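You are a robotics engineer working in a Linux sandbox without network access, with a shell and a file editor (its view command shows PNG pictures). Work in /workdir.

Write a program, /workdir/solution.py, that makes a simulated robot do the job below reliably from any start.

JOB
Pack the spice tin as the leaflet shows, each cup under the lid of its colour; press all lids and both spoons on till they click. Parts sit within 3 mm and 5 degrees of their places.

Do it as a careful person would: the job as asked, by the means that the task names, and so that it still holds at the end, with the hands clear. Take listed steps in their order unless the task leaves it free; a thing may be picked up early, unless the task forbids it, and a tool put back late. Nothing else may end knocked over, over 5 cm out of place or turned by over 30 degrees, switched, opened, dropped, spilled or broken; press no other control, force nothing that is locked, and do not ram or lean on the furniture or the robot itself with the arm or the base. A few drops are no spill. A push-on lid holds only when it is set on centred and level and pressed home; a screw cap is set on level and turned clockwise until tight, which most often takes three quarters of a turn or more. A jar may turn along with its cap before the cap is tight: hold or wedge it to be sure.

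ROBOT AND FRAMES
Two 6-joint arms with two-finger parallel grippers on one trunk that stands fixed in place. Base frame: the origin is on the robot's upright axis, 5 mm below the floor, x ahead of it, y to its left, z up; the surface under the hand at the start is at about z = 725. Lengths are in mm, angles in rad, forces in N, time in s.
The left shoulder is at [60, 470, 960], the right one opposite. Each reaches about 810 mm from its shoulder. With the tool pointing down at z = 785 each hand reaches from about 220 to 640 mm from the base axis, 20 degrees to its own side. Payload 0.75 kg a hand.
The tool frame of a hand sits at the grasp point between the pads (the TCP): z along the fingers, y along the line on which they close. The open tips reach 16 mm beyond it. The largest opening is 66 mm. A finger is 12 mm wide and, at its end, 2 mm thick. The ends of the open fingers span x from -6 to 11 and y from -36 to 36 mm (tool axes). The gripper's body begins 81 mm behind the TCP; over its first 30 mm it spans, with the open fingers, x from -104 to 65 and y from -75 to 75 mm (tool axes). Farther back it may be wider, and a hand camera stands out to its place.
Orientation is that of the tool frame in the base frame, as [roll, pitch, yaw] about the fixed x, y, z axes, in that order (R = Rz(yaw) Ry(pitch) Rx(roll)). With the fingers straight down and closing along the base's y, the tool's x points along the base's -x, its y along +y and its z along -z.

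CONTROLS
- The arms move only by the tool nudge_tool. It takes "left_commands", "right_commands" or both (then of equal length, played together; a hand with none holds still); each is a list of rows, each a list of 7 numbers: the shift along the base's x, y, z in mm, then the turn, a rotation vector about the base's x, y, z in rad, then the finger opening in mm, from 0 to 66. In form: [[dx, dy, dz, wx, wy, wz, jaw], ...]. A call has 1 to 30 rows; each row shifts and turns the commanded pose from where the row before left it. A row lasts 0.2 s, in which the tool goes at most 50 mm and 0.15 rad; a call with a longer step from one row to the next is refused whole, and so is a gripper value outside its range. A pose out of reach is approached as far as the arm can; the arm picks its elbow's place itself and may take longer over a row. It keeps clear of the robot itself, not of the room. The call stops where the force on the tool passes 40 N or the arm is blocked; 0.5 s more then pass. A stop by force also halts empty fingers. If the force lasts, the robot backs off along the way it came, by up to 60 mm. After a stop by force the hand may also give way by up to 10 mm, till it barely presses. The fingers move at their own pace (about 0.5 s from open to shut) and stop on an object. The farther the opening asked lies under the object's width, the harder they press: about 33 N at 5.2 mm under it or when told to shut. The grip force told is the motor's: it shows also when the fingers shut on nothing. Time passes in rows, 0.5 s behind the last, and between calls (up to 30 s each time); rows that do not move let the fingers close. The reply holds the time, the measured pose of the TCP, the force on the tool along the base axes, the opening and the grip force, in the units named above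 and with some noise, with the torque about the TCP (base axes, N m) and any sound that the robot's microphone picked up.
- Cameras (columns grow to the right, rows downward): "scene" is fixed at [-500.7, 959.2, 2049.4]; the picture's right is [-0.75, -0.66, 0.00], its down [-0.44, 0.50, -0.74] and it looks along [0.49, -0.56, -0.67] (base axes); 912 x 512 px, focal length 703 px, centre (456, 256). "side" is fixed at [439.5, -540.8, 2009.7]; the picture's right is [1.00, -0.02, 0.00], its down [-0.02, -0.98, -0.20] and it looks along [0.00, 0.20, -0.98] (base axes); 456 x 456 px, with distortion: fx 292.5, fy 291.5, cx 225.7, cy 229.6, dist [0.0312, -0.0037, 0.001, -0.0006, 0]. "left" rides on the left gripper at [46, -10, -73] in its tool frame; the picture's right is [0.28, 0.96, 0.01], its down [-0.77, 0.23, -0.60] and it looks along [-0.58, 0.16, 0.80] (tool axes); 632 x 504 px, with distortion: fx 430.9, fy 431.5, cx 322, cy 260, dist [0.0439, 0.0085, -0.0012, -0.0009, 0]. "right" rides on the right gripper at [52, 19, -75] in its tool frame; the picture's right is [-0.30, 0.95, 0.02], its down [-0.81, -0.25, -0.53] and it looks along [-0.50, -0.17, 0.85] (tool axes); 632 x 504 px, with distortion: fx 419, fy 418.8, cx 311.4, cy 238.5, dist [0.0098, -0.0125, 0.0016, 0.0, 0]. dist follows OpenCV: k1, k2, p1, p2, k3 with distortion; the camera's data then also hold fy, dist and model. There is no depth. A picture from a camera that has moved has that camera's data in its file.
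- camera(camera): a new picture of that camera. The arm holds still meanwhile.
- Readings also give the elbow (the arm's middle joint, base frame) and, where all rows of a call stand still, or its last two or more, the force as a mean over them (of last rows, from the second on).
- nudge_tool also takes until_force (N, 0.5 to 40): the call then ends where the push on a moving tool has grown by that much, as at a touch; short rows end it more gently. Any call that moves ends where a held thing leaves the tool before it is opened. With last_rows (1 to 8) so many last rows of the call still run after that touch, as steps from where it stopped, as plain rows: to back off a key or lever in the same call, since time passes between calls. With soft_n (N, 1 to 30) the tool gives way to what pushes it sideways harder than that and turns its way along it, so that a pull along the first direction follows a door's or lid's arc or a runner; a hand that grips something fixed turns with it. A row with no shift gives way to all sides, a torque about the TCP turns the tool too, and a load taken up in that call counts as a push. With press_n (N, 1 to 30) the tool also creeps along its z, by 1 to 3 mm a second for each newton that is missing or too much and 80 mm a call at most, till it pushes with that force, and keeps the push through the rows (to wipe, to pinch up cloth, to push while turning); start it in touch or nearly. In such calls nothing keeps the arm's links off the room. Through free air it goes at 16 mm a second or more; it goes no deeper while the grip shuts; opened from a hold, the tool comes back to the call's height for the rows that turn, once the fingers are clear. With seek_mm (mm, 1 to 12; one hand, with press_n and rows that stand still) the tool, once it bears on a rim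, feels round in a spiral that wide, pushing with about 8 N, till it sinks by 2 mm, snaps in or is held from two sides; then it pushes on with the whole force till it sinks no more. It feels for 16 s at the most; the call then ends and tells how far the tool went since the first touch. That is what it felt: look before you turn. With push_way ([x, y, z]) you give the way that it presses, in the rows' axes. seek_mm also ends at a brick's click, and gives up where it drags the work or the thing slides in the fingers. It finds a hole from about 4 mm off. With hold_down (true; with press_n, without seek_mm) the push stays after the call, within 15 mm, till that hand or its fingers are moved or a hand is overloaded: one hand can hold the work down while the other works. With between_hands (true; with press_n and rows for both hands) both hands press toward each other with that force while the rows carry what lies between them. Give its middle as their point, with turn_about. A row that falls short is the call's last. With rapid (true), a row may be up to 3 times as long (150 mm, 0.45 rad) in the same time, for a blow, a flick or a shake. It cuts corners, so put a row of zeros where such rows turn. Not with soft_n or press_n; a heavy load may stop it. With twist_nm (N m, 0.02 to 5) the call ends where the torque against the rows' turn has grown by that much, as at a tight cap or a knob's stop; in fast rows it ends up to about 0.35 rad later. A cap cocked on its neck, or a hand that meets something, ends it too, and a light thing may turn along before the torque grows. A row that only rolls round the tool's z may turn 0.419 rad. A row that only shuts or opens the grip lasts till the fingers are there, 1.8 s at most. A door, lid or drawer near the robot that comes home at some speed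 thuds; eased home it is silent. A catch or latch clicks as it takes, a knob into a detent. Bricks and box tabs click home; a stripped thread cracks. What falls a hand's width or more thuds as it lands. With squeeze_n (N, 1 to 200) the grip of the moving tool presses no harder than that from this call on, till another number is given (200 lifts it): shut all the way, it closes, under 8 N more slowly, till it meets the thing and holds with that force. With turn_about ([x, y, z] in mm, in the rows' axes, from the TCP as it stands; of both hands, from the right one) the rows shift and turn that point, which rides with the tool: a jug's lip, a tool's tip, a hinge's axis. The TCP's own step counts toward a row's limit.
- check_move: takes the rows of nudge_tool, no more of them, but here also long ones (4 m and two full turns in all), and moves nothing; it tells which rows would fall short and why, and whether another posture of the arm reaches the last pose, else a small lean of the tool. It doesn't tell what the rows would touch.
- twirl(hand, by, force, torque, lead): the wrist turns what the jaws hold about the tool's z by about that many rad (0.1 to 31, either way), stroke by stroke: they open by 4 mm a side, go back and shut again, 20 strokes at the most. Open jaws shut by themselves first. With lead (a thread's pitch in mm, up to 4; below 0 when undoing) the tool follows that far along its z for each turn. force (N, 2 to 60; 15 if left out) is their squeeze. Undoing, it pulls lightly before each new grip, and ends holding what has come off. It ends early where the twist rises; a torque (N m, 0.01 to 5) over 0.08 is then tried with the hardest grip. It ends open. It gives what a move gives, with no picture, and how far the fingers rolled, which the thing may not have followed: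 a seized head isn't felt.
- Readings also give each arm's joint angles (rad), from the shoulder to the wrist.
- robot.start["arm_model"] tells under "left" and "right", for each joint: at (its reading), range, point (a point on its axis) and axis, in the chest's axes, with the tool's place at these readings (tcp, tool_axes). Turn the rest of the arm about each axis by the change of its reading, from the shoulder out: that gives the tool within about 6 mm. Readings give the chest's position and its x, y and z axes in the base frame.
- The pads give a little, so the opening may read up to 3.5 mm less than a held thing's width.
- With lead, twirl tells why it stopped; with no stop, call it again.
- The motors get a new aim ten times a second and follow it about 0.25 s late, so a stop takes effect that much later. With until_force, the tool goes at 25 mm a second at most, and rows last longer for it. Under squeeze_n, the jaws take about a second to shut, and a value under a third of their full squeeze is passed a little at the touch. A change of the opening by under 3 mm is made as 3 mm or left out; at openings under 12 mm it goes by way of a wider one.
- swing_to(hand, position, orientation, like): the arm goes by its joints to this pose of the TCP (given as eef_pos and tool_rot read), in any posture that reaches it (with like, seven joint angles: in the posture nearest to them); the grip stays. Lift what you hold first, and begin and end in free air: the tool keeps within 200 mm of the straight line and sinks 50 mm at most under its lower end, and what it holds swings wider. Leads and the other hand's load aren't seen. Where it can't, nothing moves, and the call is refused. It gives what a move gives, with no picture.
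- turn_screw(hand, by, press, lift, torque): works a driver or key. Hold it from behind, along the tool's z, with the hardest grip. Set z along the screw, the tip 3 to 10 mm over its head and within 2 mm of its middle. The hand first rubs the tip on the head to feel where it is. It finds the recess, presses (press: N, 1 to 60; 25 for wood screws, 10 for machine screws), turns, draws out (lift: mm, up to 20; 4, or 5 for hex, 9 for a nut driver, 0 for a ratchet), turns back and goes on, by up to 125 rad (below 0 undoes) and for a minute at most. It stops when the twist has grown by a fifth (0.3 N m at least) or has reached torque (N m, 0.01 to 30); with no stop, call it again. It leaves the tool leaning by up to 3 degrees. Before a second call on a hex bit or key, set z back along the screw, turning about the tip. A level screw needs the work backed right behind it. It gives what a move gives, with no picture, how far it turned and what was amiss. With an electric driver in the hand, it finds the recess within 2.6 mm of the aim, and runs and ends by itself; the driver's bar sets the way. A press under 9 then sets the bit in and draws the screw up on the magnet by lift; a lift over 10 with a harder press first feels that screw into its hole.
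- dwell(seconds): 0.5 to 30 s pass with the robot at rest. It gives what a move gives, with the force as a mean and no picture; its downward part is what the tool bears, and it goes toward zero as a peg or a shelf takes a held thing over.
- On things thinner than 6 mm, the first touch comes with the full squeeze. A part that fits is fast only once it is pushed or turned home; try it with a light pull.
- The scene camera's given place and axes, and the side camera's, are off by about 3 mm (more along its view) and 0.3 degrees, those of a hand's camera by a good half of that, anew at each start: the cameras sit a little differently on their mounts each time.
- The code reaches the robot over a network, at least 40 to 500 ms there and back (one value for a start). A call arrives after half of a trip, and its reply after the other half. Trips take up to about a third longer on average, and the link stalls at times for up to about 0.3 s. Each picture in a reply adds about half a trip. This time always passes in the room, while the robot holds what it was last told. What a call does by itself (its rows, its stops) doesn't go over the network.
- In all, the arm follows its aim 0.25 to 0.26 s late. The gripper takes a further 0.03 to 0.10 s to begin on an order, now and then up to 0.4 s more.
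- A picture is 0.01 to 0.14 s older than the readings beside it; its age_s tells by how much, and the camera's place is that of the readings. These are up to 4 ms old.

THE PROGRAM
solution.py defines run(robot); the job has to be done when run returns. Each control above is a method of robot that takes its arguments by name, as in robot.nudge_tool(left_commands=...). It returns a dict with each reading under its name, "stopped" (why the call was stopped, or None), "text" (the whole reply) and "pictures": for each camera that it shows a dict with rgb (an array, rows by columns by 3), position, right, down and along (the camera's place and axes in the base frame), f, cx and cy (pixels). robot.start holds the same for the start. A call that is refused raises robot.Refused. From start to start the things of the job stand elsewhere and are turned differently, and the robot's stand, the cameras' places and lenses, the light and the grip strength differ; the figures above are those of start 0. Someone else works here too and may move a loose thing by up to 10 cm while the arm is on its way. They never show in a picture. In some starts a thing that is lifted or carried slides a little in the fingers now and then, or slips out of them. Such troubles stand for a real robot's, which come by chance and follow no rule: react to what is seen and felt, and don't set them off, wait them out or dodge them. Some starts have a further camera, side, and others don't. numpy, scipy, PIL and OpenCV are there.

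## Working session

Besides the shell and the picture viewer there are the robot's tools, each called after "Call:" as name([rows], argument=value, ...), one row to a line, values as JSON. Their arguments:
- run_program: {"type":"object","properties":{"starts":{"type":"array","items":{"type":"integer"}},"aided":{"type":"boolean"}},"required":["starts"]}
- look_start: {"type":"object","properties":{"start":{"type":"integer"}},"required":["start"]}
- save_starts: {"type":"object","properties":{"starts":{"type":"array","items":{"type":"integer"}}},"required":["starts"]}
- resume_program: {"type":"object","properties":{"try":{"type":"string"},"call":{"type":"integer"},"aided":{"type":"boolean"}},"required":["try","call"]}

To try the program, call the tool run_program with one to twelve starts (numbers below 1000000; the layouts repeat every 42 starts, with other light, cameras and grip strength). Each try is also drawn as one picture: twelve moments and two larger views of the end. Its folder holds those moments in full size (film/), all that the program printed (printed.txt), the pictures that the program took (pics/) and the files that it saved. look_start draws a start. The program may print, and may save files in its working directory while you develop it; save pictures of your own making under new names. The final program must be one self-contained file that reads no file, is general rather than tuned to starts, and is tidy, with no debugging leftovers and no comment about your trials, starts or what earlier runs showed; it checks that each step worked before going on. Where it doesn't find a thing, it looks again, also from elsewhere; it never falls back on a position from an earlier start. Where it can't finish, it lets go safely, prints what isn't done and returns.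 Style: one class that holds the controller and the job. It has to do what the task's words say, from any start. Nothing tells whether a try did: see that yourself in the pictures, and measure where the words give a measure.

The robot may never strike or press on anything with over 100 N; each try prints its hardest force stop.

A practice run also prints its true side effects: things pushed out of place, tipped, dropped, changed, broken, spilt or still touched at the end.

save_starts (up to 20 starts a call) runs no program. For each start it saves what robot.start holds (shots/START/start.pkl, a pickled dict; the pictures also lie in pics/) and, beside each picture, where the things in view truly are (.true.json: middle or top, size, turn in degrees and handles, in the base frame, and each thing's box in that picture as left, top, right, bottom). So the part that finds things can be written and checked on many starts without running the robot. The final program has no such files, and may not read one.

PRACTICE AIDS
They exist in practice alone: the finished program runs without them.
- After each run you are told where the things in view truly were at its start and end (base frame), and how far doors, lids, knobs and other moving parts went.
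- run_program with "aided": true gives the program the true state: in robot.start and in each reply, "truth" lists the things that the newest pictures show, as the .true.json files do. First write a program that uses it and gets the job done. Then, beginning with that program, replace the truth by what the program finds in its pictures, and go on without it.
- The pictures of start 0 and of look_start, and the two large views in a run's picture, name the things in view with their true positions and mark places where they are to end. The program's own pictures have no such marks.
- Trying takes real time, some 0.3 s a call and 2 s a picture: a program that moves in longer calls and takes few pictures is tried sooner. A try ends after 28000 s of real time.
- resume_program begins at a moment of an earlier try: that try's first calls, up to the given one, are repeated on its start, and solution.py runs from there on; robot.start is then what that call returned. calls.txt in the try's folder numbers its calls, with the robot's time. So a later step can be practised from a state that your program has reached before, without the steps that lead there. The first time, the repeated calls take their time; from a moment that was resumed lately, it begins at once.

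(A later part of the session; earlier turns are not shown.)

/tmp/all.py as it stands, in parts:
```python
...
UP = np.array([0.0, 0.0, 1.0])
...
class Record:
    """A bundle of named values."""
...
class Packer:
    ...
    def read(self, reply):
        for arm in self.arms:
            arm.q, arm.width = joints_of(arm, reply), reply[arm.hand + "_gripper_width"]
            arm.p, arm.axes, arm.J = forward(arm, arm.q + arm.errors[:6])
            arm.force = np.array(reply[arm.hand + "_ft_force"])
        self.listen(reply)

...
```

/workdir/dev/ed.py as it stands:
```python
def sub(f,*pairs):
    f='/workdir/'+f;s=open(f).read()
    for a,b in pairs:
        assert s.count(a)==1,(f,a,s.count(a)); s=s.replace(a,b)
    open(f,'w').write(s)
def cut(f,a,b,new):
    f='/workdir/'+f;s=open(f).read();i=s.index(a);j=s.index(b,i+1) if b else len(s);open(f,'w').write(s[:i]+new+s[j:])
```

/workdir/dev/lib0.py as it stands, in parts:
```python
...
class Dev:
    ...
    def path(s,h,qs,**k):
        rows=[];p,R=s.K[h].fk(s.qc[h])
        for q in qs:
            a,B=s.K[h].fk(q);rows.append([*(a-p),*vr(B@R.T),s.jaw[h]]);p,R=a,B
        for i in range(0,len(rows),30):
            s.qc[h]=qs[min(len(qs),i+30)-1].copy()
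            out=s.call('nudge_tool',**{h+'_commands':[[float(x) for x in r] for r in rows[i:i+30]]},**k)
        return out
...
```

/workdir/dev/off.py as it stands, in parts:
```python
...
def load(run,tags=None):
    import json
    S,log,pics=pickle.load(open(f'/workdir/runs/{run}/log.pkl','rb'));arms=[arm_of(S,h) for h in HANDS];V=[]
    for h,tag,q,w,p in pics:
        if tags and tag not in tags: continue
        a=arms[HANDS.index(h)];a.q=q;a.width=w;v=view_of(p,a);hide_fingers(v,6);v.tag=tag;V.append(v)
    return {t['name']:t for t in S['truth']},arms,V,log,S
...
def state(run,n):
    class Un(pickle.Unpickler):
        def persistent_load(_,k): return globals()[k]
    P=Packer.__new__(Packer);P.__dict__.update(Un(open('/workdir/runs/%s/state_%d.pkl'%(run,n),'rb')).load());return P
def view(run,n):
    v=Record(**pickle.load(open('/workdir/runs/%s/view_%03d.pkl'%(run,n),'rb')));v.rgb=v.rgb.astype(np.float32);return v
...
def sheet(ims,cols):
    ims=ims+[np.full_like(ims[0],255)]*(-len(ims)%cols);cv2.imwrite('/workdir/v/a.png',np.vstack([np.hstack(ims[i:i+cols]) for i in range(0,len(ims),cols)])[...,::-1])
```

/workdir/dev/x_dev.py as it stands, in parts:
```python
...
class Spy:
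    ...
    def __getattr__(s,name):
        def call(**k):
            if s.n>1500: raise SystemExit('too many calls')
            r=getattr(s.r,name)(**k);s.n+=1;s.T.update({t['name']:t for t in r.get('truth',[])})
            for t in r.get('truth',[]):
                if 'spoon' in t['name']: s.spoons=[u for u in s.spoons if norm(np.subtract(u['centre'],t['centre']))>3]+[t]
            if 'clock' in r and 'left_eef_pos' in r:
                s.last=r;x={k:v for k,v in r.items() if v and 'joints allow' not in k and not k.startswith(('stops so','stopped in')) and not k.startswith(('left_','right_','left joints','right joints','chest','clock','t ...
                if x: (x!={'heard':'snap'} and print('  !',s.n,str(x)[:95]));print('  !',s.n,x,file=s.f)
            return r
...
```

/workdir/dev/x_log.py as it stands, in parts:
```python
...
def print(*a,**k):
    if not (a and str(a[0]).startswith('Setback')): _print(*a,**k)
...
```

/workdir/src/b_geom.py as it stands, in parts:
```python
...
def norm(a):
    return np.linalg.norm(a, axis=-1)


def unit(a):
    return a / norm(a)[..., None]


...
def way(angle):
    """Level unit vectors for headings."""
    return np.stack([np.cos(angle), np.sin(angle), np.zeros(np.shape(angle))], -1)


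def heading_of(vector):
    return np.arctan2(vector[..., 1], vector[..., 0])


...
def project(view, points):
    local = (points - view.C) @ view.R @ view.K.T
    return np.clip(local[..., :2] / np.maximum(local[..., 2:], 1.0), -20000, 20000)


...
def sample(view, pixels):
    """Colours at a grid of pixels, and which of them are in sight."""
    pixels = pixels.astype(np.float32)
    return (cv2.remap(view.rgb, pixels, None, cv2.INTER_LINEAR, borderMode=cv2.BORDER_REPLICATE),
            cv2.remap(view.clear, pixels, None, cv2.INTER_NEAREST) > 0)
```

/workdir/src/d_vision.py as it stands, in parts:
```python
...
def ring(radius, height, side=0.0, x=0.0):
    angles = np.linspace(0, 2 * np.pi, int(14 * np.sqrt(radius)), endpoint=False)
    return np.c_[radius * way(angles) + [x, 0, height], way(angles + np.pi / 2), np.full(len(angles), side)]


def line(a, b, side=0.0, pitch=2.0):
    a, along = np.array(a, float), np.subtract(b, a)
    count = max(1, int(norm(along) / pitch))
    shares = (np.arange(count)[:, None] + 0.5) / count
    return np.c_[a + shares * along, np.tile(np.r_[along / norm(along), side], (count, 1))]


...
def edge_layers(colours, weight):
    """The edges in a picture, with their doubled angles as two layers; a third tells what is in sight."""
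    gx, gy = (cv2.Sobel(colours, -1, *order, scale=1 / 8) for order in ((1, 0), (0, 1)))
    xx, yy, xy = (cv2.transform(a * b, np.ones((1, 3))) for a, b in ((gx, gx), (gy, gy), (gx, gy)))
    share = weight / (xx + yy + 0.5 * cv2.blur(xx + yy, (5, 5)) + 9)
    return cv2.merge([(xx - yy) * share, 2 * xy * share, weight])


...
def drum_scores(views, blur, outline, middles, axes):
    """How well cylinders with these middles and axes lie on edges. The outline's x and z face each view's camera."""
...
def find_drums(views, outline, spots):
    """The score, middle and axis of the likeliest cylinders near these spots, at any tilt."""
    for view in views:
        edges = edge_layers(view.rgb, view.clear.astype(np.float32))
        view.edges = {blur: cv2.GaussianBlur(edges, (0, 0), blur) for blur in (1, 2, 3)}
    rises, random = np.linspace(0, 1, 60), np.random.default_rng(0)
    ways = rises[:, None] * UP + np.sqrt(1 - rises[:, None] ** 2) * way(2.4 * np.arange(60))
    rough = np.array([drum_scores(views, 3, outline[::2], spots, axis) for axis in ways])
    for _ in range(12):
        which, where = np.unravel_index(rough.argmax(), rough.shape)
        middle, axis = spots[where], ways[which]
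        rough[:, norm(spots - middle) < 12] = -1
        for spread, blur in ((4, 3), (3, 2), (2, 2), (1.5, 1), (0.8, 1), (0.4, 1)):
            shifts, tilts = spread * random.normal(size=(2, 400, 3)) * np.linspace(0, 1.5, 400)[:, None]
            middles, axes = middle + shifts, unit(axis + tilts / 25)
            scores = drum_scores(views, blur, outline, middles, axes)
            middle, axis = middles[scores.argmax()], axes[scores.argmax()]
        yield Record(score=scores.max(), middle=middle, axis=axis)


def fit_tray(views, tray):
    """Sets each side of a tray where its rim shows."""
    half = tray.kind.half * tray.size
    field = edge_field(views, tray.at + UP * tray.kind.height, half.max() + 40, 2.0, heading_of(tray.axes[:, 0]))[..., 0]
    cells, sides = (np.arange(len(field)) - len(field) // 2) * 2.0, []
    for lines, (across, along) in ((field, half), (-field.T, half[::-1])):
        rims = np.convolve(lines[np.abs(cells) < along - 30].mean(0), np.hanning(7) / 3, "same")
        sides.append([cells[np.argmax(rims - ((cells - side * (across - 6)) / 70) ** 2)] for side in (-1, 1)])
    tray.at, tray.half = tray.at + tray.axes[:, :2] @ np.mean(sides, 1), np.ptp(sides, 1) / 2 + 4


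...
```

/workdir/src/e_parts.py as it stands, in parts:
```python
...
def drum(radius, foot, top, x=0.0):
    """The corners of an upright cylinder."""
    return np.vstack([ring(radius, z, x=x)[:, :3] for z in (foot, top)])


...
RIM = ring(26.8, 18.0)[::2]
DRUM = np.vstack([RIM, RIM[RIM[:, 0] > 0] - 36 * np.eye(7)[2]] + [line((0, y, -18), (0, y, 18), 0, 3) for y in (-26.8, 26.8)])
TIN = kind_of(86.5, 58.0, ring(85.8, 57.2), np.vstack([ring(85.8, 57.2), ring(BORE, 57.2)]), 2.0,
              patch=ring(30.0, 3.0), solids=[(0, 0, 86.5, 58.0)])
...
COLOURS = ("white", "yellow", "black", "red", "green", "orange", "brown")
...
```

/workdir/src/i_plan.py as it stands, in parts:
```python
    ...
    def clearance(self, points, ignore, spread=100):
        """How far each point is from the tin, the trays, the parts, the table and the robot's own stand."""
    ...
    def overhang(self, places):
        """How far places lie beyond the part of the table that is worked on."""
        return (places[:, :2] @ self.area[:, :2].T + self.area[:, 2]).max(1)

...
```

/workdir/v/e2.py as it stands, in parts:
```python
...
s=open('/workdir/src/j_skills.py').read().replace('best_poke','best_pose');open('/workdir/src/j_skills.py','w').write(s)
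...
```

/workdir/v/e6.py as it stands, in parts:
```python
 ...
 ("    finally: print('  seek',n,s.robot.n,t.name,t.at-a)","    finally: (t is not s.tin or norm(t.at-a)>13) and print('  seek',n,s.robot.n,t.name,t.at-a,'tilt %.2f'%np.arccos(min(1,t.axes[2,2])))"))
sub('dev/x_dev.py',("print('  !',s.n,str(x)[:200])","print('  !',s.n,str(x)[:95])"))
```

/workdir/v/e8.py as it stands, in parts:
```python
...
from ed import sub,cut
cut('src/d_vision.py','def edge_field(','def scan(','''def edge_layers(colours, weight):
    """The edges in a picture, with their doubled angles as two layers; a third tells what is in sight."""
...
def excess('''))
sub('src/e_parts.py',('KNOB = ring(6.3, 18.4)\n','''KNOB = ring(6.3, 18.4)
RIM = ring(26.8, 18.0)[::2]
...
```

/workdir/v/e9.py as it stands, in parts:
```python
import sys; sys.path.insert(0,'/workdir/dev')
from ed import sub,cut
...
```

Call:
run_program(starts=[197,194,191,196], aided=true)

```text
start 197: the program ran to its end; ended at 742 s after 269 calls; force stops 0; side effects: none; picture: runs/060_start197/film.png
truly, at the start (base frame, mm): round spice tin middle [457.0, 65.0, 743.0], turned -93.0 degrees; salt cup middle [487.0, -129.0, 736.0], turned -172.0 degrees; turmeric cup middle [544.0, -184.0, 736.0], turned 54.0 degrees; mustard cup middle [459.0, -280.0, 736.0], turned -48.0 degrees; chilli cup middle [374.0, -228.0, 736.0], turned 52.0 degrees; cardamom cup middle [389.0, -144.0, 736.0], turned -45.0 degrees; masala cup middle [463.0, -211.0, 736.0], turned 58.0 degrees; cumin cup middle [533.0, -259.0, 736.0], turned -67.0 degrees; white cup lid middle [448.0, 427.0, 728.0], turned 166.0 degrees; yellow cup lid middle [411.0, 559.0, 728.0], turned -6.0 degrees; black cup lid middle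 [402.0, 493.0, 728.0], turned 163.0 degrees; red cup lid middle [515.0, 440.0, 728.0], turned 160.0 degrees; green cup lid middle [462.0, 504.0, 728.0], turned -45.0 degrees; orange cup lid middle [482.0, 573.0, 728.0], turned 157.0 degrees; brown cup lid middle [531.0, 518.0, 728.0], turned 19.0 degrees; glass tin lid middle [517.0, 295.0, 736.0], turned 170.0 degrees
truly, at the end (base frame, mm): round spice tin middle [456.0, 65.0, 743.0], turned -93.0 degrees; salt cup middle [486.0, -147.0, 745.0], turned 42.0 degrees; turmeric cup middle [544.0, -184.0, 736.0], turned 54.0 degrees; mustard cup middle [491.0, -272.0, 736.0], turned -155.0 degrees; chilli cup middle [374.0, -228.0, 736.0], turned 52.0 degrees; cardamom cup middle [389.0, -144.0, 736.0], turned -45.0 degrees; masala cup middle [463.0, -212.0, 736.0], turned 58.0 degrees; cumin cup middle [531.0, -47.0, 732.0], turned 55.0 degrees; white cup lid middle [448.0, 427.0, 728.0], turned 166.0 degrees; yellow cup lid middle [411.0, 559.0, 728.0], turned -6.0 degrees; black cup lid middle [402.0, 493.0, 728.0], turned 163.0 degrees; red cup lid middle [515.0, 440.0, 728.0], turned 160.0 degrees; green cup lid middle [462.0, 504.0, 728.0], turned -45.0 degrees; orange cup lid middle [482.0, 573.0, 728.0], turned 157.0 degrees; brown cup lid middle [531.0, 518.0, 728.0], turned 19.0 degrees; glass tin lid middle [517.0, 295.0, 736.0], turned 170.0 degrees
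 far': '35 N'}
  ! 227 {'hardest press of base, trunk or arm so far': '35 N'}
  ! 228 {'hardest press of base, trunk or arm so far': '35 N'}
  ! 229 {'hardest press of base, trunk or arm so far': '35 N'}
  ! 231 {'hardest press of base, trunk or arm so far': '35 N'}
  seek 228 232 black cup [-20.3  22.3  21.1] tilt 1.56
228 black cup laid [-0.  -1.   0.3] (array([ 513., -262.,  745.]), 90) seen [ 521.9 -256.5  736.7] [-0.1 -1.   0. ]
  ! 233 {'hardest press of base, trunk or arm so far': '35 N'}
  ! 235 {'hardest press of base, trunk or arm so far': '35 N'}
  ! 237 {'hardest press of base, trunk or arm so far': '35 N'}
  ! 239 {'hardest press of base, trunk or arm so far': '35 N'}
  ! 240 {'hardest press of base, trunk or arm so far': '35 N'}
  ! 241 {'hardest press of base, trunk or arm so far': '35 N'}
  ! 242 {'hardest press of base, trunk or arm so far': '35 N'}
  ! 243 {'hardest press of base, trunk or arm so far': '35 N'}
  ! 244 {'hardest press of base, trunk or arm so far': '35 N'}
  ! 245 {'hardest press of base, trunk or arm so far': '35 N'}
  ! 246 {'hardest press of base, trunk or arm so far': '35 N'}
  ! 247 {'hardest press of base, trunk or arm so far': '35 N'}
  ! 249 {'hardest press of base, trunk or arm so far': '35 N'}
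  ! 250 {'hardest press of base, trunk or arm so far': '35 N'}
  ! 251 {'hardest press of base, trunk or arm so far': '35 N'}
  ! 252 {'hardest press of base, trunk or arm so far': '35 N'}
  ! 253 {'hardest press of base, trunk or arm so far': '35 N'}
  ! 254 {'hardest press of base, trunk or arm so far': '35 N'}
  ! 255 {'hardest press of base, trunk or arm so far': '35 N'}
  ! 257 {'hardest press of base, trunk or arm so far': '35 N'}
  seek 254 258 black cup [ -1.   -0.1 -16.2] tilt 0.00
   258 up (array([ 491., -272.,  736.]), 0) [ 496.1 -270.3  717.4] [0. 0. 1.]
  ! 259 {'hardest press of base, trunk or arm so far': '35 N'}
  ! 261 {'hardest press of base, trunk or arm so far': '35 N'}
  seek 258 262 orange cup [ 0.1 -0.1  0.5] tilt 0.00
  ! 263 {'hardest press of base, trunk or arm so far': '35 N'}
  ! 264 {'hardest press of base, trunk or arm so far': '35 N'}
  ! 265 {'hardest press of base, trunk or arm so far': '35 N'}
  ! 266 {'hardest press of base, trunk or arm so far': '35 N'}
  ! 267 {'hardest press of base, trunk or arm so far': '35 N'}
  ! 268 {'hardest press of base, trunk or arm so far': '35 N'}
X the fingers did not get down to the orange cup
  ! 269 {'hardest press of base, trunk or arm so far': '35 N'}

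start 194: the program ran to its end; ended at 535 s after 210 calls; force stops 0; side effects: none; picture: runs/060_start194/film.png
truly, at the start (base frame, mm): round spice tin middle [468.0, -157.0, 760.0], turned -93.0 degrees; salt cup middle [412.0, -449.0, 752.0], turned 29.0 degrees; turmeric cup middle [348.0, -335.0, 752.0], turned 73.0 degrees; mustard cup middle [424.0, -305.0, 752.0], turned 22.0 degrees; chilli cup middle [405.0, -376.0, 752.0], turned -155.0 degrees; cardamom cup middle [330.0, -405.0, 752.0], turned -132.0 degrees; masala cup middle [482.0, -447.0, 752.0], turned -42.0 degrees; cumin cup middle [479.0, -370.0, 752.0], turned -24.0 degrees; white cup lid middle [625.0, 350.0, 743.0], turned -33.0 degrees; yellow cup lid middle [503.0, 238.0, 743.0], turned -9.0 degrees; black cup lid middle [555.0, 374.0, 743.0], turned -91.0 degrees; red cup lid middle [571.0, 292.0, 743.0], turned -107.0 degrees; green cup lid middle [586.0, 216.0, 743.0], turned 158.0 degrees; orange cup lid middle [653.0, 273.0, 743.0], turned -31.0 degrees; brown cup lid middle [505.0, 316.0, 743.0], turned 81.0 degrees; glass tin lid middle [528.0, 60.0, 752.0], turned 120.0 degrees
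truly, at the end (base frame, mm): round spice tin middle [472.0, -160.0, 760.0], turned -92.0 degrees; salt cup middle [412.0, -449.0, 752.0], turned 29.0 degrees; turmeric cup middle [343.0, -338.0, 752.0], turned 73.0 degrees; mustard cup middle [317.0, -63.0, 757.0], turned -105.0 degrees; chilli cup middle [421.0, -322.0, 752.0], turned 175.0 degrees; cardamom cup middle [368.0, -73.0, 760.0], turned 145.0 degrees; masala cup middle [482.0, -447.0, 752.0], turned -42.0 degrees; cumin cup middle [479.0, -370.0, 752.0], turned -24.0 degrees; white cup lid middle [625.0, 350.0, 743.0], turned -33.0 degrees; yellow cup lid middle [503.0, 238.0, 743.0], turned -9.0 degrees; black cup lid middle [555.0, 374.0, 743.0], turned -91.0 degrees; red cup lid middle [571.0, 292.0, 743.0], turned -107.0 degrees; green cup lid middle [586.0, 216.0, 743.0], turned 158.0 degrees; orange cup lid middle [653.0, 273.0, 743.0], turned -31.0 degrees; brown cup lid middle [505.0, 316.0, 743.0], turned 81.0 degrees; glass tin lid middle [528.0, 60.0, 752.0], turned 120.0 degrees
66 survey size 1.079 [ 462.9 -156.3  727.4] [510, 744]
  seek 66 70 black cup [ 0.1 -0.1 -0.4] tilt 0.00
  seek 86 90 black cup [  13.1 -215.6   53.7] tilt 0.50
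86 black cup laid [-0.9  0.2  0.3] (array([360., -69., 757.]), 89) seen [ 315.4 -296.7  796.9] [-0.3  0.3  0.9]
  seek 90 94 red cup [-0.3 -0.1 -0.2] tilt 0.00
  seek 110 114 red cup [25.4  4.7 22.2] tilt 0.90
110 red cup laid [-0.9  0.2  0.3] (array([379., -77., 762.]), 50) seen [374.6 -76.6 760.8] [-0.8  0.2  0.6]
  seek 136 140 red cup [-1.   0.5 -3.6] tilt 0.00
   140 up (array([ 421., -322.,  752.]), 0) [ 415.  -321.3  731.2] [0. 0. 1.]
  seek 140 144 green cup [-0.4 -0.3 -0.4] tilt 0.00
  seek 161 165 green cup [-38.3 -28.7  30. ] tilt 1.55
161 green cup laid [0.9 0.2 0.3] (array([ 326., -205.,  758.]), 90) seen [ 319.6 -204.4  757.8] [1.  0.3 0. ]
  seek 187 191 green cup [ 1.3  1.4 -5.1] tilt 0.47
   191 up (array([368., -73., 760.]), 35) [354.5 -70.7 738.3] [ 0.5 -0.   0.9]
  seek 191 195 yellow cup [-0.4 -0.1 -0.1] tilt 0.00
  ! 203 {'stopped': 'stopped in row 8 (right hand): the held thing left the tool; the commanded pose is
T 203  right arm was stopped: stopped in row 8 (right
  seek 205 209 yellow cup [-17.5   1.2   3.6] tilt 0.00
205 yellow cup laid [-0.  -0.7  0.8] (array([ 343., -338.,  752.]), 0) seen [ 337.6 -337.5  749. ] [0. 0. 1.]

start 191: the program ran to its end; ended at 516 s after 183 calls; force stops 0; side effects: none; picture: runs/060_start191/film.png
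truly, at the start (base frame, mm): round spice tin middle [551.0, -38.0, 754.0], turned -115.0 degrees; salt cup middle [557.0, -320.0, 747.0], turned 60.0 degrees; turmeric cup middle [414.0, -298.0, 747.0], turned -161.0 degrees; mustard cup middle [577.0, -244.0, 747.0], turned 125.0 degrees; chilli cup middle [508.0, -268.0, 747.0], turned 131.0 degrees; cardamom cup middle [496.0, -184.0, 747.0], turned 64.0 degrees; masala cup middle [490.0, -351.0, 747.0], turned 47.0 degrees; cumin cup middle [448.0, -229.0, 747.0], turned 114.0 degrees; white cup lid middle [503.0, 351.0, 739.0], turned -61.0 degrees; yellow cup lid middle [546.0, 400.0, 739.0], turned -54.0 degrees; black cup lid middle [470.0, 406.0, 739.0], turned -116.0 degrees; red cup lid middle [585.0, 333.0, 739.0], turned 138.0 degrees; green cup lid middle [500.0, 465.0, 739.0], turned 79.0 degrees; orange cup lid middle [579.0, 465.0, 739.0], turned 76.0 degrees; brown cup lid middle [611.0, 394.0, 739.0], turned 125.0 degrees; glass tin lid middle [568.0, 199.0, 747.0], turned 145.0 degrees
truly, at the end (base frame, mm): round spice tin middle [551.0, -38.0, 754.0], turned -115.0 degrees; salt cup middle [557.0, -320.0, 747.0], turned 60.0 degrees; turmeric cup middle [414.0, -298.0, 747.0], turned -161.0 degrees; mustard cup middle [420.0, 10.0, 752.0], turned -91.0 degrees; chilli cup middle [508.0, -268.0, 747.0], turned 131.0 degrees; cardamom cup middle [496.0, -184.0, 747.0], turned 64.0 degrees; masala cup middle [489.0, -352.0, 747.0], turned 45.0 degrees; cumin cup middle [473.0, -128.0, 749.0], turned -78.0 degrees; white cup lid middle [503.0, 351.0, 739.0], turned -61.0 degrees; yellow cup lid middle [546.0, 400.0, 739.0], turned -54.0 degrees; black cup lid middle [470.0, 406.0,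 739.0], turned -116.0 degrees; red cup lid middle [585.0, 333.0, 739.0], turned 138.0 degrees; green cup lid middle [500.0, 465.0, 739.0], turned 79.0 degrees; orange cup lid middle [579.0, 465.0, 739.0], turned 76.0 degrees; brown cup lid middle [611.0, 394.0, 739.0], turned 125.0 degrees; glass tin lid middle [568.0, 199.0, 747.0], turned 145.0 degrees
66 survey size 0.952 [547.  -31.8 725.7] [655, 699]
  seek 66 70 orange cup [ 1.  -0.2 -0.4] tilt 0.00
  ! 78 {'stopped': 'stopped in row 8 (right hand): the held thing left the tool; the commanded pose is
T 78  right arm was stopped: stopped in row 8 (right
  seek 80 84 orange cup [-43.    2.8   2.1] tilt 0.00
80 orange cup laid [-1.   0.   0.3] (array([ 489., -352.,  747.]), 0) seen [ 491.1 -347.5  745.8] [0. 0. 1.]
  seek 84 88 brown cup [ 0.1 -0.   0.2] tilt 0.00
  seek 105 109 brown cup [ -0.7 -19.9  24.7] tilt 1.57
105 brown cup laid [-0.7  0.7  0.3] (array([417., -79., 752.]), 90) seen [413.6 -73.8 750.4] [-0.7  0.7  0. ]
  seek 131 135 brown cup [ 54.4 -51.8 -13.7] tilt 0.26
   135 up (array([ 473., -128.,  749.]), 17) [ 469.5 -126.7  731.9] [0.1 0.2 1. ]
  seek 135 139 black cup [-2.2  0.9  0.8] tilt 0.00
  seek 156 161 black cup [ -25.7 -234.8   12.3] tilt 0.74
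156 black cup laid [-1.   0.   0.3] (array([420.,  10., 752.]), 90) seen [ 419.4 -218.9  751.3] [-0.1  0.7  0.7]
  seek 168 172 black cup [29.7 69.9 36.6] tilt 0.55
   172 up (array([420.,  10., 752.]), 90) [ 450.2 -161.1  774.6] [-0.2 -0.5  0.9]
  seek 172 176 white cup [-0.1 -0.2 -0.3] tilt 0.00
X the fingers did not get down to the white cup

start 196: the program ran to its end; ended at 492 s after 181 calls; force stops 0; side effects: none; picture: runs/060_start196/film.png
truly, at the start (base frame, mm): round spice tin middle [487.0, -19.0, 740.0], turned 38.0 degrees; salt cup middle [512.0, -232.0, 733.0], turned -66.0 degrees; turmeric cup middle [628.0, -198.0, 733.0], turned -35.0 degrees; mustard cup middle [563.0, -187.0, 733.0], turned 92.0 degrees; chilli cup middle [663.0, -268.0, 733.0], turned 56.0 degrees; cardamom cup middle [614.0, -326.0, 733.0], turned 90.0 degrees; masala cup middle [585.0, -255.0, 733.0], turned 43.0 degrees; cumin cup middle [535.0, -328.0, 733.0], turned 70.0 degrees; white cup lid middle [513.0, 425.0, 724.0], turned 68.0 degrees; yellow cup lid middle [386.0, 320.0, 724.0], turned 146.0 degrees; black cup lid middle [363.0, 406.0, 724.0], turned 180.0 degrees; red cup lid middle [397.0, 479.0, 724.0], turned -96.0 degrees; green cup lid middle [471.0, 480.0, 724.0], turned -76.0 degrees; orange cup lid middle [435.0, 414.0, 724.0], turned 67.0 degrees; brown cup lid middle [483.0, 366.0, 724.0], turned 180.0 degrees; glass tin lid middle [488.0, 223.0, 733.0], turned 59.0 degrees
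truly, at the end (base frame, mm): round spice tin middle [488.0, -16.0, 740.0], turned 37.0 degrees; salt cup middle [512.0, -232.0, 733.0], turned -66.0 degrees; turmeric cup middle [428.0, -116.0, 729.0], turned -95.0 degrees; mustard cup middle [563.0, -187.0, 733.0], turned 92.0 degrees; chilli cup middle [679.0, -293.0, 733.0], turned -99.0 degrees; cardamom cup middle [645.0, -176.0, 733.0], turned -5.0 degrees; masala cup middle [567.0, -257.0, 733.0], turned 34.0 degrees; cumin cup middle [540.0, -327.0, 742.0], turned 13.0 degrees; white cup lid middle [513.0, 425.0, 724.0], turned 68.0 degrees; yellow cup lid middle [386.0, 320.0, 724.0], turned 146.0 degrees; black cup lid middle [363.0, 406.0, 724.0], turned 180.0 degrees; red cup lid middle [397.0, 479.0, 724.0], turned -96.0 degrees; green cup lid middle [471.0, 480.0, 724.0], turned -76.0 degrees; orange cup lid middle [435.0, 414.0, 724.0], turned 67.0 degrees; brown cup lid middle [483.0, 366.0, 724.0], turned 180.0 degrees; glass tin lid middle [488.0, 223.0, 733.0], turned 59.0 degrees
66 survey size 1.028 [491.9 -16.7 713.2] [625, 650]
  seek 66 70 yellow cup [ 0.1 -0.  -0.4] tilt 0.00
  seek 86 90 yellow cup [-14.3  45.8  -1.2] tilt 0.00
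86 yellow cup laid [ 0.4 -0.6  0.7] (array([ 428., -116.,  729.]), 0) seen [ 433.1 -112.8  730. ] [0. 0. 1.]
  seek 90 94 red cup [ 0.  -0.2  0.4] tilt 0.00
  ! 103 {'right hand out of reach, approached as far as the arm can': 'row 21 (row 21: joint 2 at its e
T 104  se was out of the right arm's reach
  seek 113 118 red cup [  8.8 -19.3   4. ] tilt 0.00
113 red cup laid [-0.8  0.2  0.6] (array([ 679., -293.,  733.]), 0) seen [ 685.  -289.2  735.2] [0. 0. 1.]
  seek 118 122 brown cup [-0.  -0.1 -0.6] tilt 0.00
  seek 138 155 brown cup [0. 0. 0.] tilt 0.00
X the brown cup was not found
  seek 155 160 green cup [-0.1 -0.1  0. ] tilt 0.00
  seek 176 180 green cup [40.  78.4  3.5] tilt 0.00
176 green cup laid [-0.5 -0.8  0.4] (array([ 645., -176.,  733.]), 0) seen [ 650.5 -171.8  734.7] [0. 0. 1.]
```

```bash
cd /workdir && python - <<'EOF'
import sys; sys.path.insert(0,'/workdir/dev')
from ed import sub
sub('dev/x_dev.py',("                if x: (x!=","                for k in [k for k in x if k.startswith('hardest')]:\n                    if x[k]==s.__dict__.get('hard'): del x[k]\n                    else: s.hard=x[k]\n                if x: (x!="))
EOF
grep -m2 hardest runs/060_start197/printed.txt; grep -v hardest runs/060_start197/printed.txt | cut -c1-170; grep -m1 -B4 -A2 hardest runs/060_start197/trace.txt | cut -c1-220;  grep -l "hardest press" runs/05*/trace.txt
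```

```text
  ! 84 {'hardest press of base, trunk or arm so far': '35 N'}
  ! 86 {'hardest press of base, trunk or arm so far': '35 N'}
66 survey size 0.986 [458.5  67.5 715.4] [669, 566]
  seek 66 70 brown cup [ 0.3 -0.1 -0.9] tilt 0.00
  ! 83 {'stopped': 'stopped in row 6 (right hand): the arm was blocked (forearm on something outside);
T 83  right arm was stopped: stopped in row 6 (right
  ! 85 {'stopped': 'stopped in row 3 (right hand): the arm was blocked; the commanded pose is now the 
T 85  right arm was stopped: stopped in row 3 (right
  seek 94 99 brown cup [-21.   97.7  40.1] tilt 0.65
94 brown cup laid [ 0.5 -0.8  0.3] (array([ 513., -287.,  744.]), 90) seen [ 534.8 -191.3  769.9] [-0.4  0.4  0.8]
  seek 105 109 brown cup [-16.6 -99.5 -12.6] tilt 1.40
   109 up (array([ 513., -287.,  744.]), 90) [ 525.6 -298.8  742.9] [-0.5  0.8  0.2]
  seek 132 136 brown cup [  1.   -4.  -15.3] tilt 0.00
   136 up (array([531., -47., 732.]), 0) [533.9 -44.1 715. ] [0. 0. 1.]
  seek 136 140 white cup [ 0.4  0.3 -0.7] tilt 0.00
  seek 157 176 white cup [ 35.5 635.7  28.7] tilt 0.76
157 white cup laid [-0.7  0.7  0.3] (array([ 487., -151.,  745.]), 90) seen [512.5 500.9 757.2] [-0.5 -0.4  0.7]
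  seek 182 187 white cup [ 5.4  6.4 -1.4] tilt 0.86
   187 up (array([ 487., -151.,  745.]), 90) [527.4 515.2 742.7] [-0.6  0.5  0.7]
  seek 193 197 white cup [-1.2 -2.9  2.2] tilt 0.85
   197 up (array([ 487., -151.,  745.]), 90) [526.2 512.3 744.9] [-0.5  0.6  0.7]
  seek 203 207 white cup [ 1.8  0.9 -4.2] tilt 0.55
   207 up (array([ 487., -151.,  745.]), 90) [527.9 513.2 740.7] [-0.4 -0.3  0.9]
  seek 207 212 black cup [ 0.3 -0.1  0.2] tilt 0.00
  seek 228 232 black cup [-20.3  22.3  21.1] tilt 1.56
228 black cup laid [-0.  -1.   0.3] (array([ 513., -262.,  745.]), 90) seen [ 521.9 -256.5  736.7] [-0.1 -1.   0. ]
  seek 254 258 black cup [ -1.   -0.1 -16.2] tilt 0.00
   258 up (array([ 491., -272.,  736.]), 0) [ 496.1 -270.3  717.4] [0. 0. 1.]
  seek 258 262 orange cup [ 0.1 -0.1  0.5] tilt 0.00
X the fingers did not get down to the orange cup
78 205.3 r goal [ 534.5 -251.4  809.3] miss [1.2 1.  0.1] [ 3.  -6.9 -0.9] F [ 6.8  3.7 -7.6] w 51.5 spare [ -1.3   3.  -14.9   1.    9.5  -5.1]
79 209.1 r goal [ 518.3 -273.4  823.7] miss [ 2.2  9.4 13.9] [ -1.9 -42.2  24.1] F [-17.1   3.8   8.8] w 51.5 spare [-21.2  29.9  -5.8   7.9   7.4   2.7]
    81 HOLD brown cup w 51.5 [0. 0. 0.] [0. 0. 0.]
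82 211.7 r goal [ 518.3 -273.4  815.7] miss [ 4.3 10.5 22.1] [  4.7 -54.5  22.1] F [-1.9  5.  15.6] w 51.5 spare [-21.5  42.8   8.9   6.    2.1   1.3]
  ! 83 {'stopped': 'stopped in row 6 (right hand): the arm was blocked (forearm on something outside); the commanded pose is now the measured one', 'hardest press of base, trunk or arm so far': '35 N'}
83 213.5 r goal [ 518.3 -273.4  769.7] miss [14.3 12.1 61.8] [   6.3 -120.2   32.3] F [ 6.3  1.8 -1.9] w 51.5 spare [0. 0. 0. 0. 0. 0.]
    83 TROUBLE put the right arm was stopped: stopped in row 6 (right hand): the arm was blocked (forearm on something outside); the commanded pose is now the measured one
```

```bash
cd /workdir && cat > dev/a_tip.py <<'EOF'
exec(open('/workdir/dev/off.py').read())
import re
SP=dict(zip(COLOURS,'salt turmeric mustard chilli cardamom masala cumin'.split()))
def cases(pat='0[56]*'):
    C=[]
    for f in sorted(glob.glob('/workdir/runs/%s/tips.pkl'%pat)):
        r=f.split('/')[-2];ns=sorted(int(g[-7:-4]) for g in glob.glob('/workdir/runs/%s/view_*.pkl'%r))
        T=pickle.load(open(f'/workdir/runs/{r}/views.pkl','rb'))[1];P0=state(r,66)
        A=np.array([np.r_[T[SP[c]+' cup']['centre'][:2],1] for c in COLOURS]+[np.r_[T[c+' cup lid']['centre'][:2],1] for c in COLOURS]);B=np.array([t.at[:2] for t in P0.cups+P0.lids]);M=np.linalg.lstsq(A,B)[0]
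        dz=P0.cups[1].at[2]+18*P0.size-T['turmeric cup']['centre'][2]
        for e in pickle.load(open(f,'rb')):
            if 'true' not in e:
                if r=='060_start196': e['true']=(np.array([540.,-327,742]),90)
                else: continue
            c=e['true'][0];C.append(Record(run=r,n=e['n'],i=e['i'],mid=np.r_[np.r_[c[:2],1]@M,c[2]+dz],tilt=e['true'][1],mouth=e['mouth'],ns=[n for n in ns if n>e['n']]))
    C.append(Record(run='058_start197',n=209,i=2,mid=np.array([424,-179.,748]),tilt=58,mouth=np.array([.46,-.72,.53]),ns=[192,194,197,199,202,204,207,209]))
    return C
EOF
cat > v/t.py <<'EOF'
exec(open('/workdir/dev/a_tip.py').read())
ims=[]
for c in cases():
    if c.tilt<40: continue
    print(c.run,c.n,COLOURS[c.i],c.mid,c.tilt)
    for n in c.ns[:5]:
        v=view(c.run,n);u=project(v,c.mid);k=120/2/(42*v.K[0,0]/max((c.mid-v.C)@v.R[:,2],50))
        ims.append(cv2.warpAffine(v.rgb,np.array([[k,0,60-k*u[0]],[0,k,60-k*u[1]]]),(120,120),flags=cv2.INTER_CUBIC).clip(0,255).astype(np.uint8))
sheet(ims,10)
EOF
python v/t.py
```

```text
059_start194 87 brown [370.18 -72.19 760.36] 57
060_start191 105 brown [414.42 -75.14 750.34] 90
060_start191 156 black [416.1   14.06 750.34] 90
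060_start194 86 black [355.03 -68.18 755.74] 89
060_start194 110 red [374.01 -76.23 760.74] 50
060_start194 161 green [ 320.77 -204.    756.74] 90
060_start196 138 brown [ 546.58 -323.54  744.51] 90
060_start197 94 brown [ 517.78 -284.78  744.37] 90
060_start197 157 white [ 490.77 -148.8   745.37] 90
060_start197 228 black [ 517.57 -259.74  745.37] 90
058_start197 209 black [ 424. -179.  748.] 58
```

View /workdir/v/a.png

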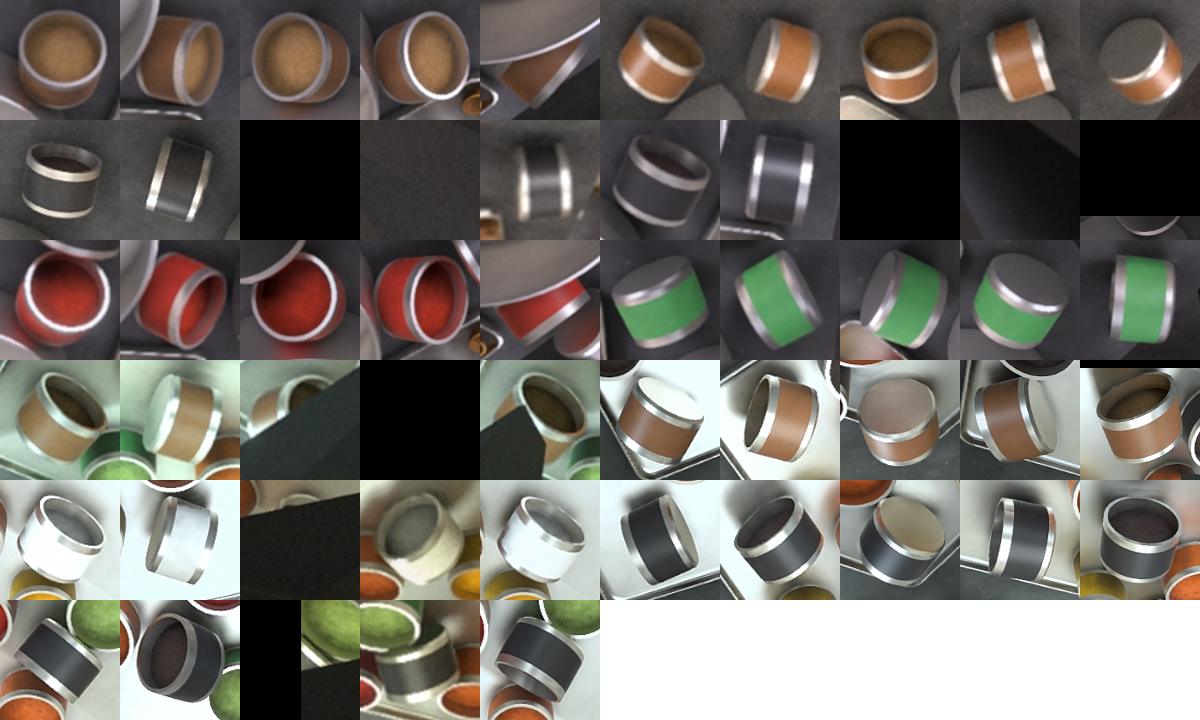

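```bash
cd /workdir && cat >> dev/a_tip.py <<'EOF'
def prep(V):
    for v in V:
        e=edge_layers(v.rgb,v.clear.astype(np.float32));v.edges={b:cv2.GaussianBlur(e,(0,0),b) for b in (.5,1,2,3)}
def refine(V,o,middle,axis):
    random=np.random.default_rng(0)
    for spread, blur in ((3, 3), (3, 2), (2, 2), (1.5, 1), (0.8, 1), (0.4, 1),(.3,.5)):
        shifts, tilts = spread * random.normal(size=(2, 400, 3)) * np.linspace(0, 1.5, 400)[:, None]
        middles, axes = middle + shifts, unit(axis + tilts / 25)
        scores = drum_scores(V, blur, o, middles, axes)
        middle, axis = middles[scores.argmax()], axes[scores.argmax()]
    return middle,axis,scores.max()
def sees(v,p): return sample(v,project(v,p+25*way(np.arange(6.))[None]))[1].all()
EOF
cat > v/t.py <<'EOF'
exec(open('/workdir/dev/a_tip.py').read())
half=lambda r,z:(lambda R:R[R[:,0]>0])(ring(r,z))
Z=np.arange(-20,20.1,.5);RR=np.arange(21,29,.5);A=[];E={1:[],-1:[]}
for c in cases():
    if c.tilt<40: continue
    P=state(c.run,c.n);V=[v for v in (view(c.run,n) for n in c.ns[:5]) if sees(v,c.mid)];prep(V);t=np.radians(c.tilt)
    m,a,s=refine(V,np.vstack([DRUM,half(26.8,11)[::2],half(26.8,-11)[::2]])*P.size,c.mid,UP*np.cos(t)+np.sin(t)*way(heading_of(c.mouth)))
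    print(COLOURS[c.i],len(V),m-c.mid,a,round(s,2))
    for v in V:
        d=a@unit(v.C-m);g=np.sign(d)
        if abs(d)<.6: A.append([drum_scores([v],.5,half(26.8,z*g)*P.size,m[None],a)[0] for z in Z])
        if abs(d)>.3: E[g].append([drum_scores([v],.5,ring(r,18)*P.size,m[None],a)[0] for r in RR]);print('    ',round(d,2),np.array(E[g][-1])[[4,6,8,11]],np.median(sample(v,project(v,(m+a*g*18*P.size+np.random.normal(size=(50,3))*3)[None]))[0][0],0).round(),P.cups[c.i].colour.round())
print(*['%.1f:%.2f'%x for x in zip(Z,np.mean(A,0)) if abs(x[0])>8]);print(RR);print(np.mean(E[1],0));print(np.mean(E[-1],0))
EOF
python v/t.py
```

```text
brown 5 [ 0.46  0.35 -0.1 ] [-0.84  0.03  0.54] 0.52
     0.88 [0.56 0.69 0.44 0.66] [145. 109.  77.] [126.  94.  65.]
     0.5 [0.48 0.57 0.56 0.6 ] [120.  90.  67.] [126.  94.  65.]
     0.85 [0.43 0.62 0.46 0.61] [155. 116.  81.] [126.  94.  65.]
     0.75 [0.43 0.7  0.39 0.64] [156. 118.  83.] [126.  94.  65.]
brown 5 [-0.69  0.43  1.03] [-0.7   0.72  0.  ] 0.52
     0.48 [0.49 0.6  0.6  0.58] [72. 52. 34.] [140.  97.  54.]
     0.74 [0.41 0.53 0.54 0.62] [82. 57. 31.] [140.  97.  54.]
     -0.74 [0.34 0.5  0.46 0.35] [87. 82. 77.] [140.  97.  54.]
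black 3 [-1.06  0.17  0.45] [-1.    0.01  0.01] 0.41
     0.41 [0.33 0.45 0.48 0.49] [62. 55. 52.] [68. 49. 41.]
black 2 [ 0.72 -0.22 -0.25] [-0.96  0.29  0.01] 0.51
     0.38 [0.3  0.49 0.51 0.59] [49. 43. 45.] [65. 50. 50.]
red 5 [-0.06  0.27 -0.46] [-0.75  0.21  0.62] 0.5
     0.9 [0.55 0.68 0.41 0.47] [133.  45.  36.] [157.  49.  36.]
     0.48 [0.52 0.62 0.57 0.59] [96. 39. 34.] [157.  49.  36.]
     0.95 [0.36 0.59 0.33 0.42] [111.  34.  27.] [157.  49.  36.]
     0.68 [0.41 0.68 0.47 0.54] [130.  41.  33.] [157.  49.  36.]
green 5 [ 0.83  0.29 -0.72] [0.97 0.25 0.02] 0.5
     -0.3 [0.35 0.51 0.59 0.5 ] [80. 76. 80.] [144. 158. 102.]
     -0.54 [0.12 0.39 0.53 0.37] [77. 73. 77.] [144. 158. 102.]
brown 2 [-0.24  0.31 -0.9 ] [-0.24  0.97  0.01] 0.49
     0.48 [0.5  0.58 0.54 0.46] [55. 50. 31.] [145. 132.  84.]
brown 5 [ 0.01 -0.51 -0.11] [ 0.47 -0.88  0.  ] 0.41
     -0.36 [0.31 0.52 0.57 0.29] [245. 255. 253.] [125.  99.  65.]
     -0.78 [0.11 0.38 0.45 0.32] [145. 131. 120.] [125.  99.  65.]
     -0.33 [0.27 0.46 0.52 0.28] [159. 162. 152.] [125.  99.  65.]
     0.52 [0.2  0.64 0.26 0.57] [60. 50. 35.] [125.  99.  65.]
white 4 [ 0.06  0.65 -0.44] [-0.68  0.73 -0.01] 0.39
     0.46 [0.35 0.54 0.55 0.51] [101. 106. 103.] [208. 220. 221.]
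     0.7 [0.35 0.51 0.53 0.49] [100. 100.  84.] [208. 220. 221.]
     0.37 [0.36 0.43 0.43 0.43] [91. 96. 93.] [208. 220. 221.]
black 5 [ 0.87  0.11 -0.64] [-0.08 -1.   -0.01] 0.43
     0.44 [0.34 0.56 0.5  0.49] [53. 51. 51.] [70. 60. 55.]
     -0.63 [0.13 0.44 0.53 0.24] [137. 130. 107.] [70. 60. 55.]
     0.63 [0.22 0.7  0.38 0.48] [56. 49. 48.] [70. 60. 55.]
black 4 [-1.18 -0.22  1.53] [ 0.46 -0.7   0.55] 0.4
     0.64 [0.2  0.56 0.4  0.48] [56. 49. 48.] [71. 60. 56.]
     -0.35 [0.23 0.24 0.22 0.15] [88. 99. 59.] [71. 60. 56.]
-20.0:0.09 -19.5:0.13 -19.0:0.19 -18.5:0.23 -18.0:0.27 -17.5:0.30 -17.0:0.34 -16.5:0.38 -16.0:0.38 -15.5:0.30 -15.0:0.20 -14.5:0.13 -14.0:0.12 -13.5:0.19 -13.0:0.31 -12.5:0.45 -12.0:0.52 -11.5:0.48 -11.0:0.36 -10.5:0.24 -10.0:0.14 -9.5:0.07 -9.0:0.02 -8.5:-0.01 8.5:0.01 9.0:0.06 9.5:0.13 10.0:0.23 10.5:0.35 11.0:0.48 11.5:0.55 12.0:0.50 12.5:0.35 13.0:0.17 13.5:0.06 14.0:-0.01 14.5:-0.03 15.0:-0.03 15.5:0.01 16.0:0.07 16.5:0.19 17.0:0.35 17.5:0.49 18.0:0.53 18.5:0.47 19.0:0.36 19.5:0.25 20.0:0.17
[21.  21.5 22.  22.5 23.  23.5 24.  24.5 25.  25.5 26.  26.5 27.  27.5 28.  28.5]
[0.12 0.14 0.19 0.27 0.39 0.52 0.59 0.56 0.47 0.42 0.46 0.54 0.55 0.47 0.35 0.24]
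[0.1  0.11 0.13 0.17 0.23 0.33 0.43 0.5  0.48 0.42 0.36 0.31 0.27 0.24 0.22 0.21]
```

```bash
cd /workdir && cat > v/e9.py <<'EOF'
import sys; sys.path.insert(0,'/workdir/dev')
from ed import sub,cut
cut('src/e_parts.py','RIM = ','TIN = kind_of','''RIM = ring(26.8, 18.0)[::2]  # seen from a cup's middle, as are its band, its far end and its sides in DRUM
DRUM = np.vstack([RIM] + [RIM[RIM[:, 0] > 0] - depth * np.eye(7)[2] for depth in (6.3, 29.7, 35)]
                 + [line((0, y, -17), (0, y, 17), pitch=3.0) for y in (-26.8, 26.8)])
''')
sub('src/d_vision.py',('''def fit_tray(''','''def mouth_way(views, drum, size):
    """The way in which a cup is open. Its mouth shows two edges, its rounded foot one that lies between them."""
    evidence = 0.02 * drum.axis[2]
    for view in views:
        inner, between, outer = (drum_scores([view], 0.5, ring(radius, 18.0) * size, drum.middle[None], drum.axis)[0]
                                 for radius in (23.7, 25.2, 27.0))
        evidence += (inner + outer - 2 * between) * (drum.axis @ unit(view.C - drum.middle)) ** 3
    return drum.axis * np.sign(evidence)


def fit_tray('''),('for blur in (1, 2, 3)}','for blur in (0.5, 1, 2, 3)}'),('(0.8, 1), (0.4, 1)):','(0.8, 1), (0.4, 0.5)):'))
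EOF
python v/e9.py; cat > v/t.py <<'EOF'
exec(open('/workdir/dev/a_tip.py').read())
from multiprocessing import Pool
def one(a):
    c,k=a;c=CS[c];P=state(c.run,c.n);cup=P.cups[c.i];V=[view(c.run,n) for n in c.ns[2*k:2*k+2]];spot=[cup.at,P.tin.at,P.trays[0].at,P.trays[1].at][k];half=220
    spots = np.r_[spot[:2], P.table] + np.mgrid[-half:half:5, -half:half:5, 30:70:16].reshape(3, -1).T
    free=lambda m:(np.abs(P.clearance(m, cup, half + 40) - 25) < 14) & (P.overhang(m) < 40)
    spots=spots[free(spots)&(norm((spots - spot)[:, :2]) < half)]
    D=[(j,d) for j,d in enumerate(find_drums(V,DRUM*P.size,spots)) if free(d.middle[None])[0]]
    T=sorted([(round(d.score,2),j,int(mouth_way(V,d,P.size)@(c.mouth if c.tilt>40 else UP)>0)) for j,d in D if norm(d.middle-c.mid)<4])[::-1]
    F=sorted([(round(d.score,2),int(norm(d.middle-c.mid))) for j,d in D if norm(d.middle-c.mid)>=4])[::-1]
    return '%s %d %s tilt %d spot %d vis %d T %s F %s'%(c.run,c.n,COLOURS[c.i],c.tilt,k,sum(sees(v,c.mid) for v in V),T[:1],F[:2])
CS=cases();J=[(i,0) for i,c in enumerate(CS)]+[(i,k) for i,c in enumerate(CS) if (c.run,c.n) in (('058_start197',209),('060_start197',157),('060_start196',138)) for k in (1,2,3)]
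cv2.setNumThreads(1)
with Pool(2) as p: print('\n'.join(p.map(one,J)).replace('np.float64',''))
EOF
time OMP_NUM_THREADS=1 python v/t.py
```

```text
059_start191 86 red tilt 0 spot 0 vis 2 T [((0.64), 0, 1)] F [((0.44), 5), ((0.31), 226)]
059_start191 113 green tilt 0 spot 0 vis 2 T [((0.64), 0, 1)] F [((0.44), 4), ((0.34), 249)]
059_start191 137 brown tilt 0 spot 0 vis 2 T [((0.5), 2, 0)] F [((0.34), 213), ((0.27), 148)]
059_start191 162 yellow tilt 0 spot 0 vis 2 T [] F [((0.48), 6), ((0.48), 6)]
059_start194 87 brown tilt 57 spot 0 vis 2 T [((0.6), 0, 1)] F [((0.51), 6), ((0.48), 6)]
059_start197 86 brown tilt 0 spot 0 vis 1 T [((0.5), 0, 1)] F [((0.34), 19), ((0.27), 83)]
059_start197 110 white tilt 11 spot 0 vis 2 T [] F [((0.43), 12), ((0.43), 6)]
060_start191 80 orange tilt 0 spot 0 vis 2 T [((0.52), 9, 1)] F [((0.52), 4), ((0.35), 112)]
060_start191 105 brown tilt 90 spot 0 vis 2 T [((0.57), 0, 0)] F [((0.32), 209), ((0.31), 217)]
060_start191 156 black tilt 90 spot 0 vis 2 T [] F [((0.34), 227), ((0.31), 172)]
060_start194 86 black tilt 89 spot 0 vis 2 T [] F [((0.35), 243), ((0.32), 241)]
060_start194 110 red tilt 50 spot 0 vis 2 T [((0.59), 1, 1)] F [((0.52), 8), ((0.49), 10)]
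060_start194 161 green tilt 90 spot 0 vis 2 T [((0.53), 3, 1)] F [((0.35), 141), ((0.32), 142)]
060_start194 205 yellow tilt 0 spot 0 vis 2 T [] F [((0.29), 198), ((0.29), 121)]
060_start196 86 yellow tilt 0 spot 0 vis 2 T [((0.62), 5, 1)] F [((0.38), 16), ((0.33), 119)]
060_start196 113 red tilt 0 spot 0 vis 2 T [((0.55), 1, 1)] F [((0.31), 101), ((0.31), 12)]
060_start196 138 brown tilt 90 spot 0 vis 2 T [] F [((0.32), 137), ((0.32), 6)]
060_start196 176 green tilt 0 spot 0 vis 2 T [((0.6), 3, 1)] F [((0.31), 12), ((0.3), 54)]
060_start197 94 brown tilt 90 spot 0 vis 2 T [] F [((0.32), 9), ((0.29), 128)]
060_start197 157 white tilt 90 spot 0 vis 2 T [] F [((0.32), 14), ((0.31), 140)]
060_start197 228 black tilt 90 spot 0 vis 2 T [] F [((0.3), 8), ((0.28), 196)]
058_start197 209 black tilt 58 spot 0 vis 2 T [((0.53), 1, 1)] F [((0.29), 265), ((0.29), 237)]
060_start196 138 brown tilt 90 spot 1 vis 0 T [] F [((0.31), 476), ((0.31), 459)]
060_start196 138 brown tilt 90 spot 2 vis 1 T [] F [((0.32), 11), ((0.3), 199)]
060_start196 138 brown tilt 90 spot 3 vis 0 T [] F [((0.29), 641), ((0.29), 641)]
060_start197 157 white tilt 90 spot 1 vis 1 T [((0.35), 0, 1)] F [((0.29), 178), ((0.29), 106)]
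060_start197 157 white tilt 90 spot 2 vis 2 T [] F [((0.29), 99), ((0.29), 5)]
060_start197 157 white tilt 90 spot 3 vis 0 T [] F [((0.33), 654), ((0.31), 690)]
058_start197 209 black tilt 58 spot 1 vis 1 T [] F [((0.3), 308), ((0.3), 131)]
058_start197 209 black tilt 58 spot 2 vis 2 T [((0.56), 0, 1)] F [((0.28), 227), ((0.24), 211)]
058_start197 209 black tilt 58 spot 3 vis 0 T [] F [((0.32), 686), ((0.31), 725)]
real	2m42.256s
user	4m38.164s
sys	0m30.386s
```

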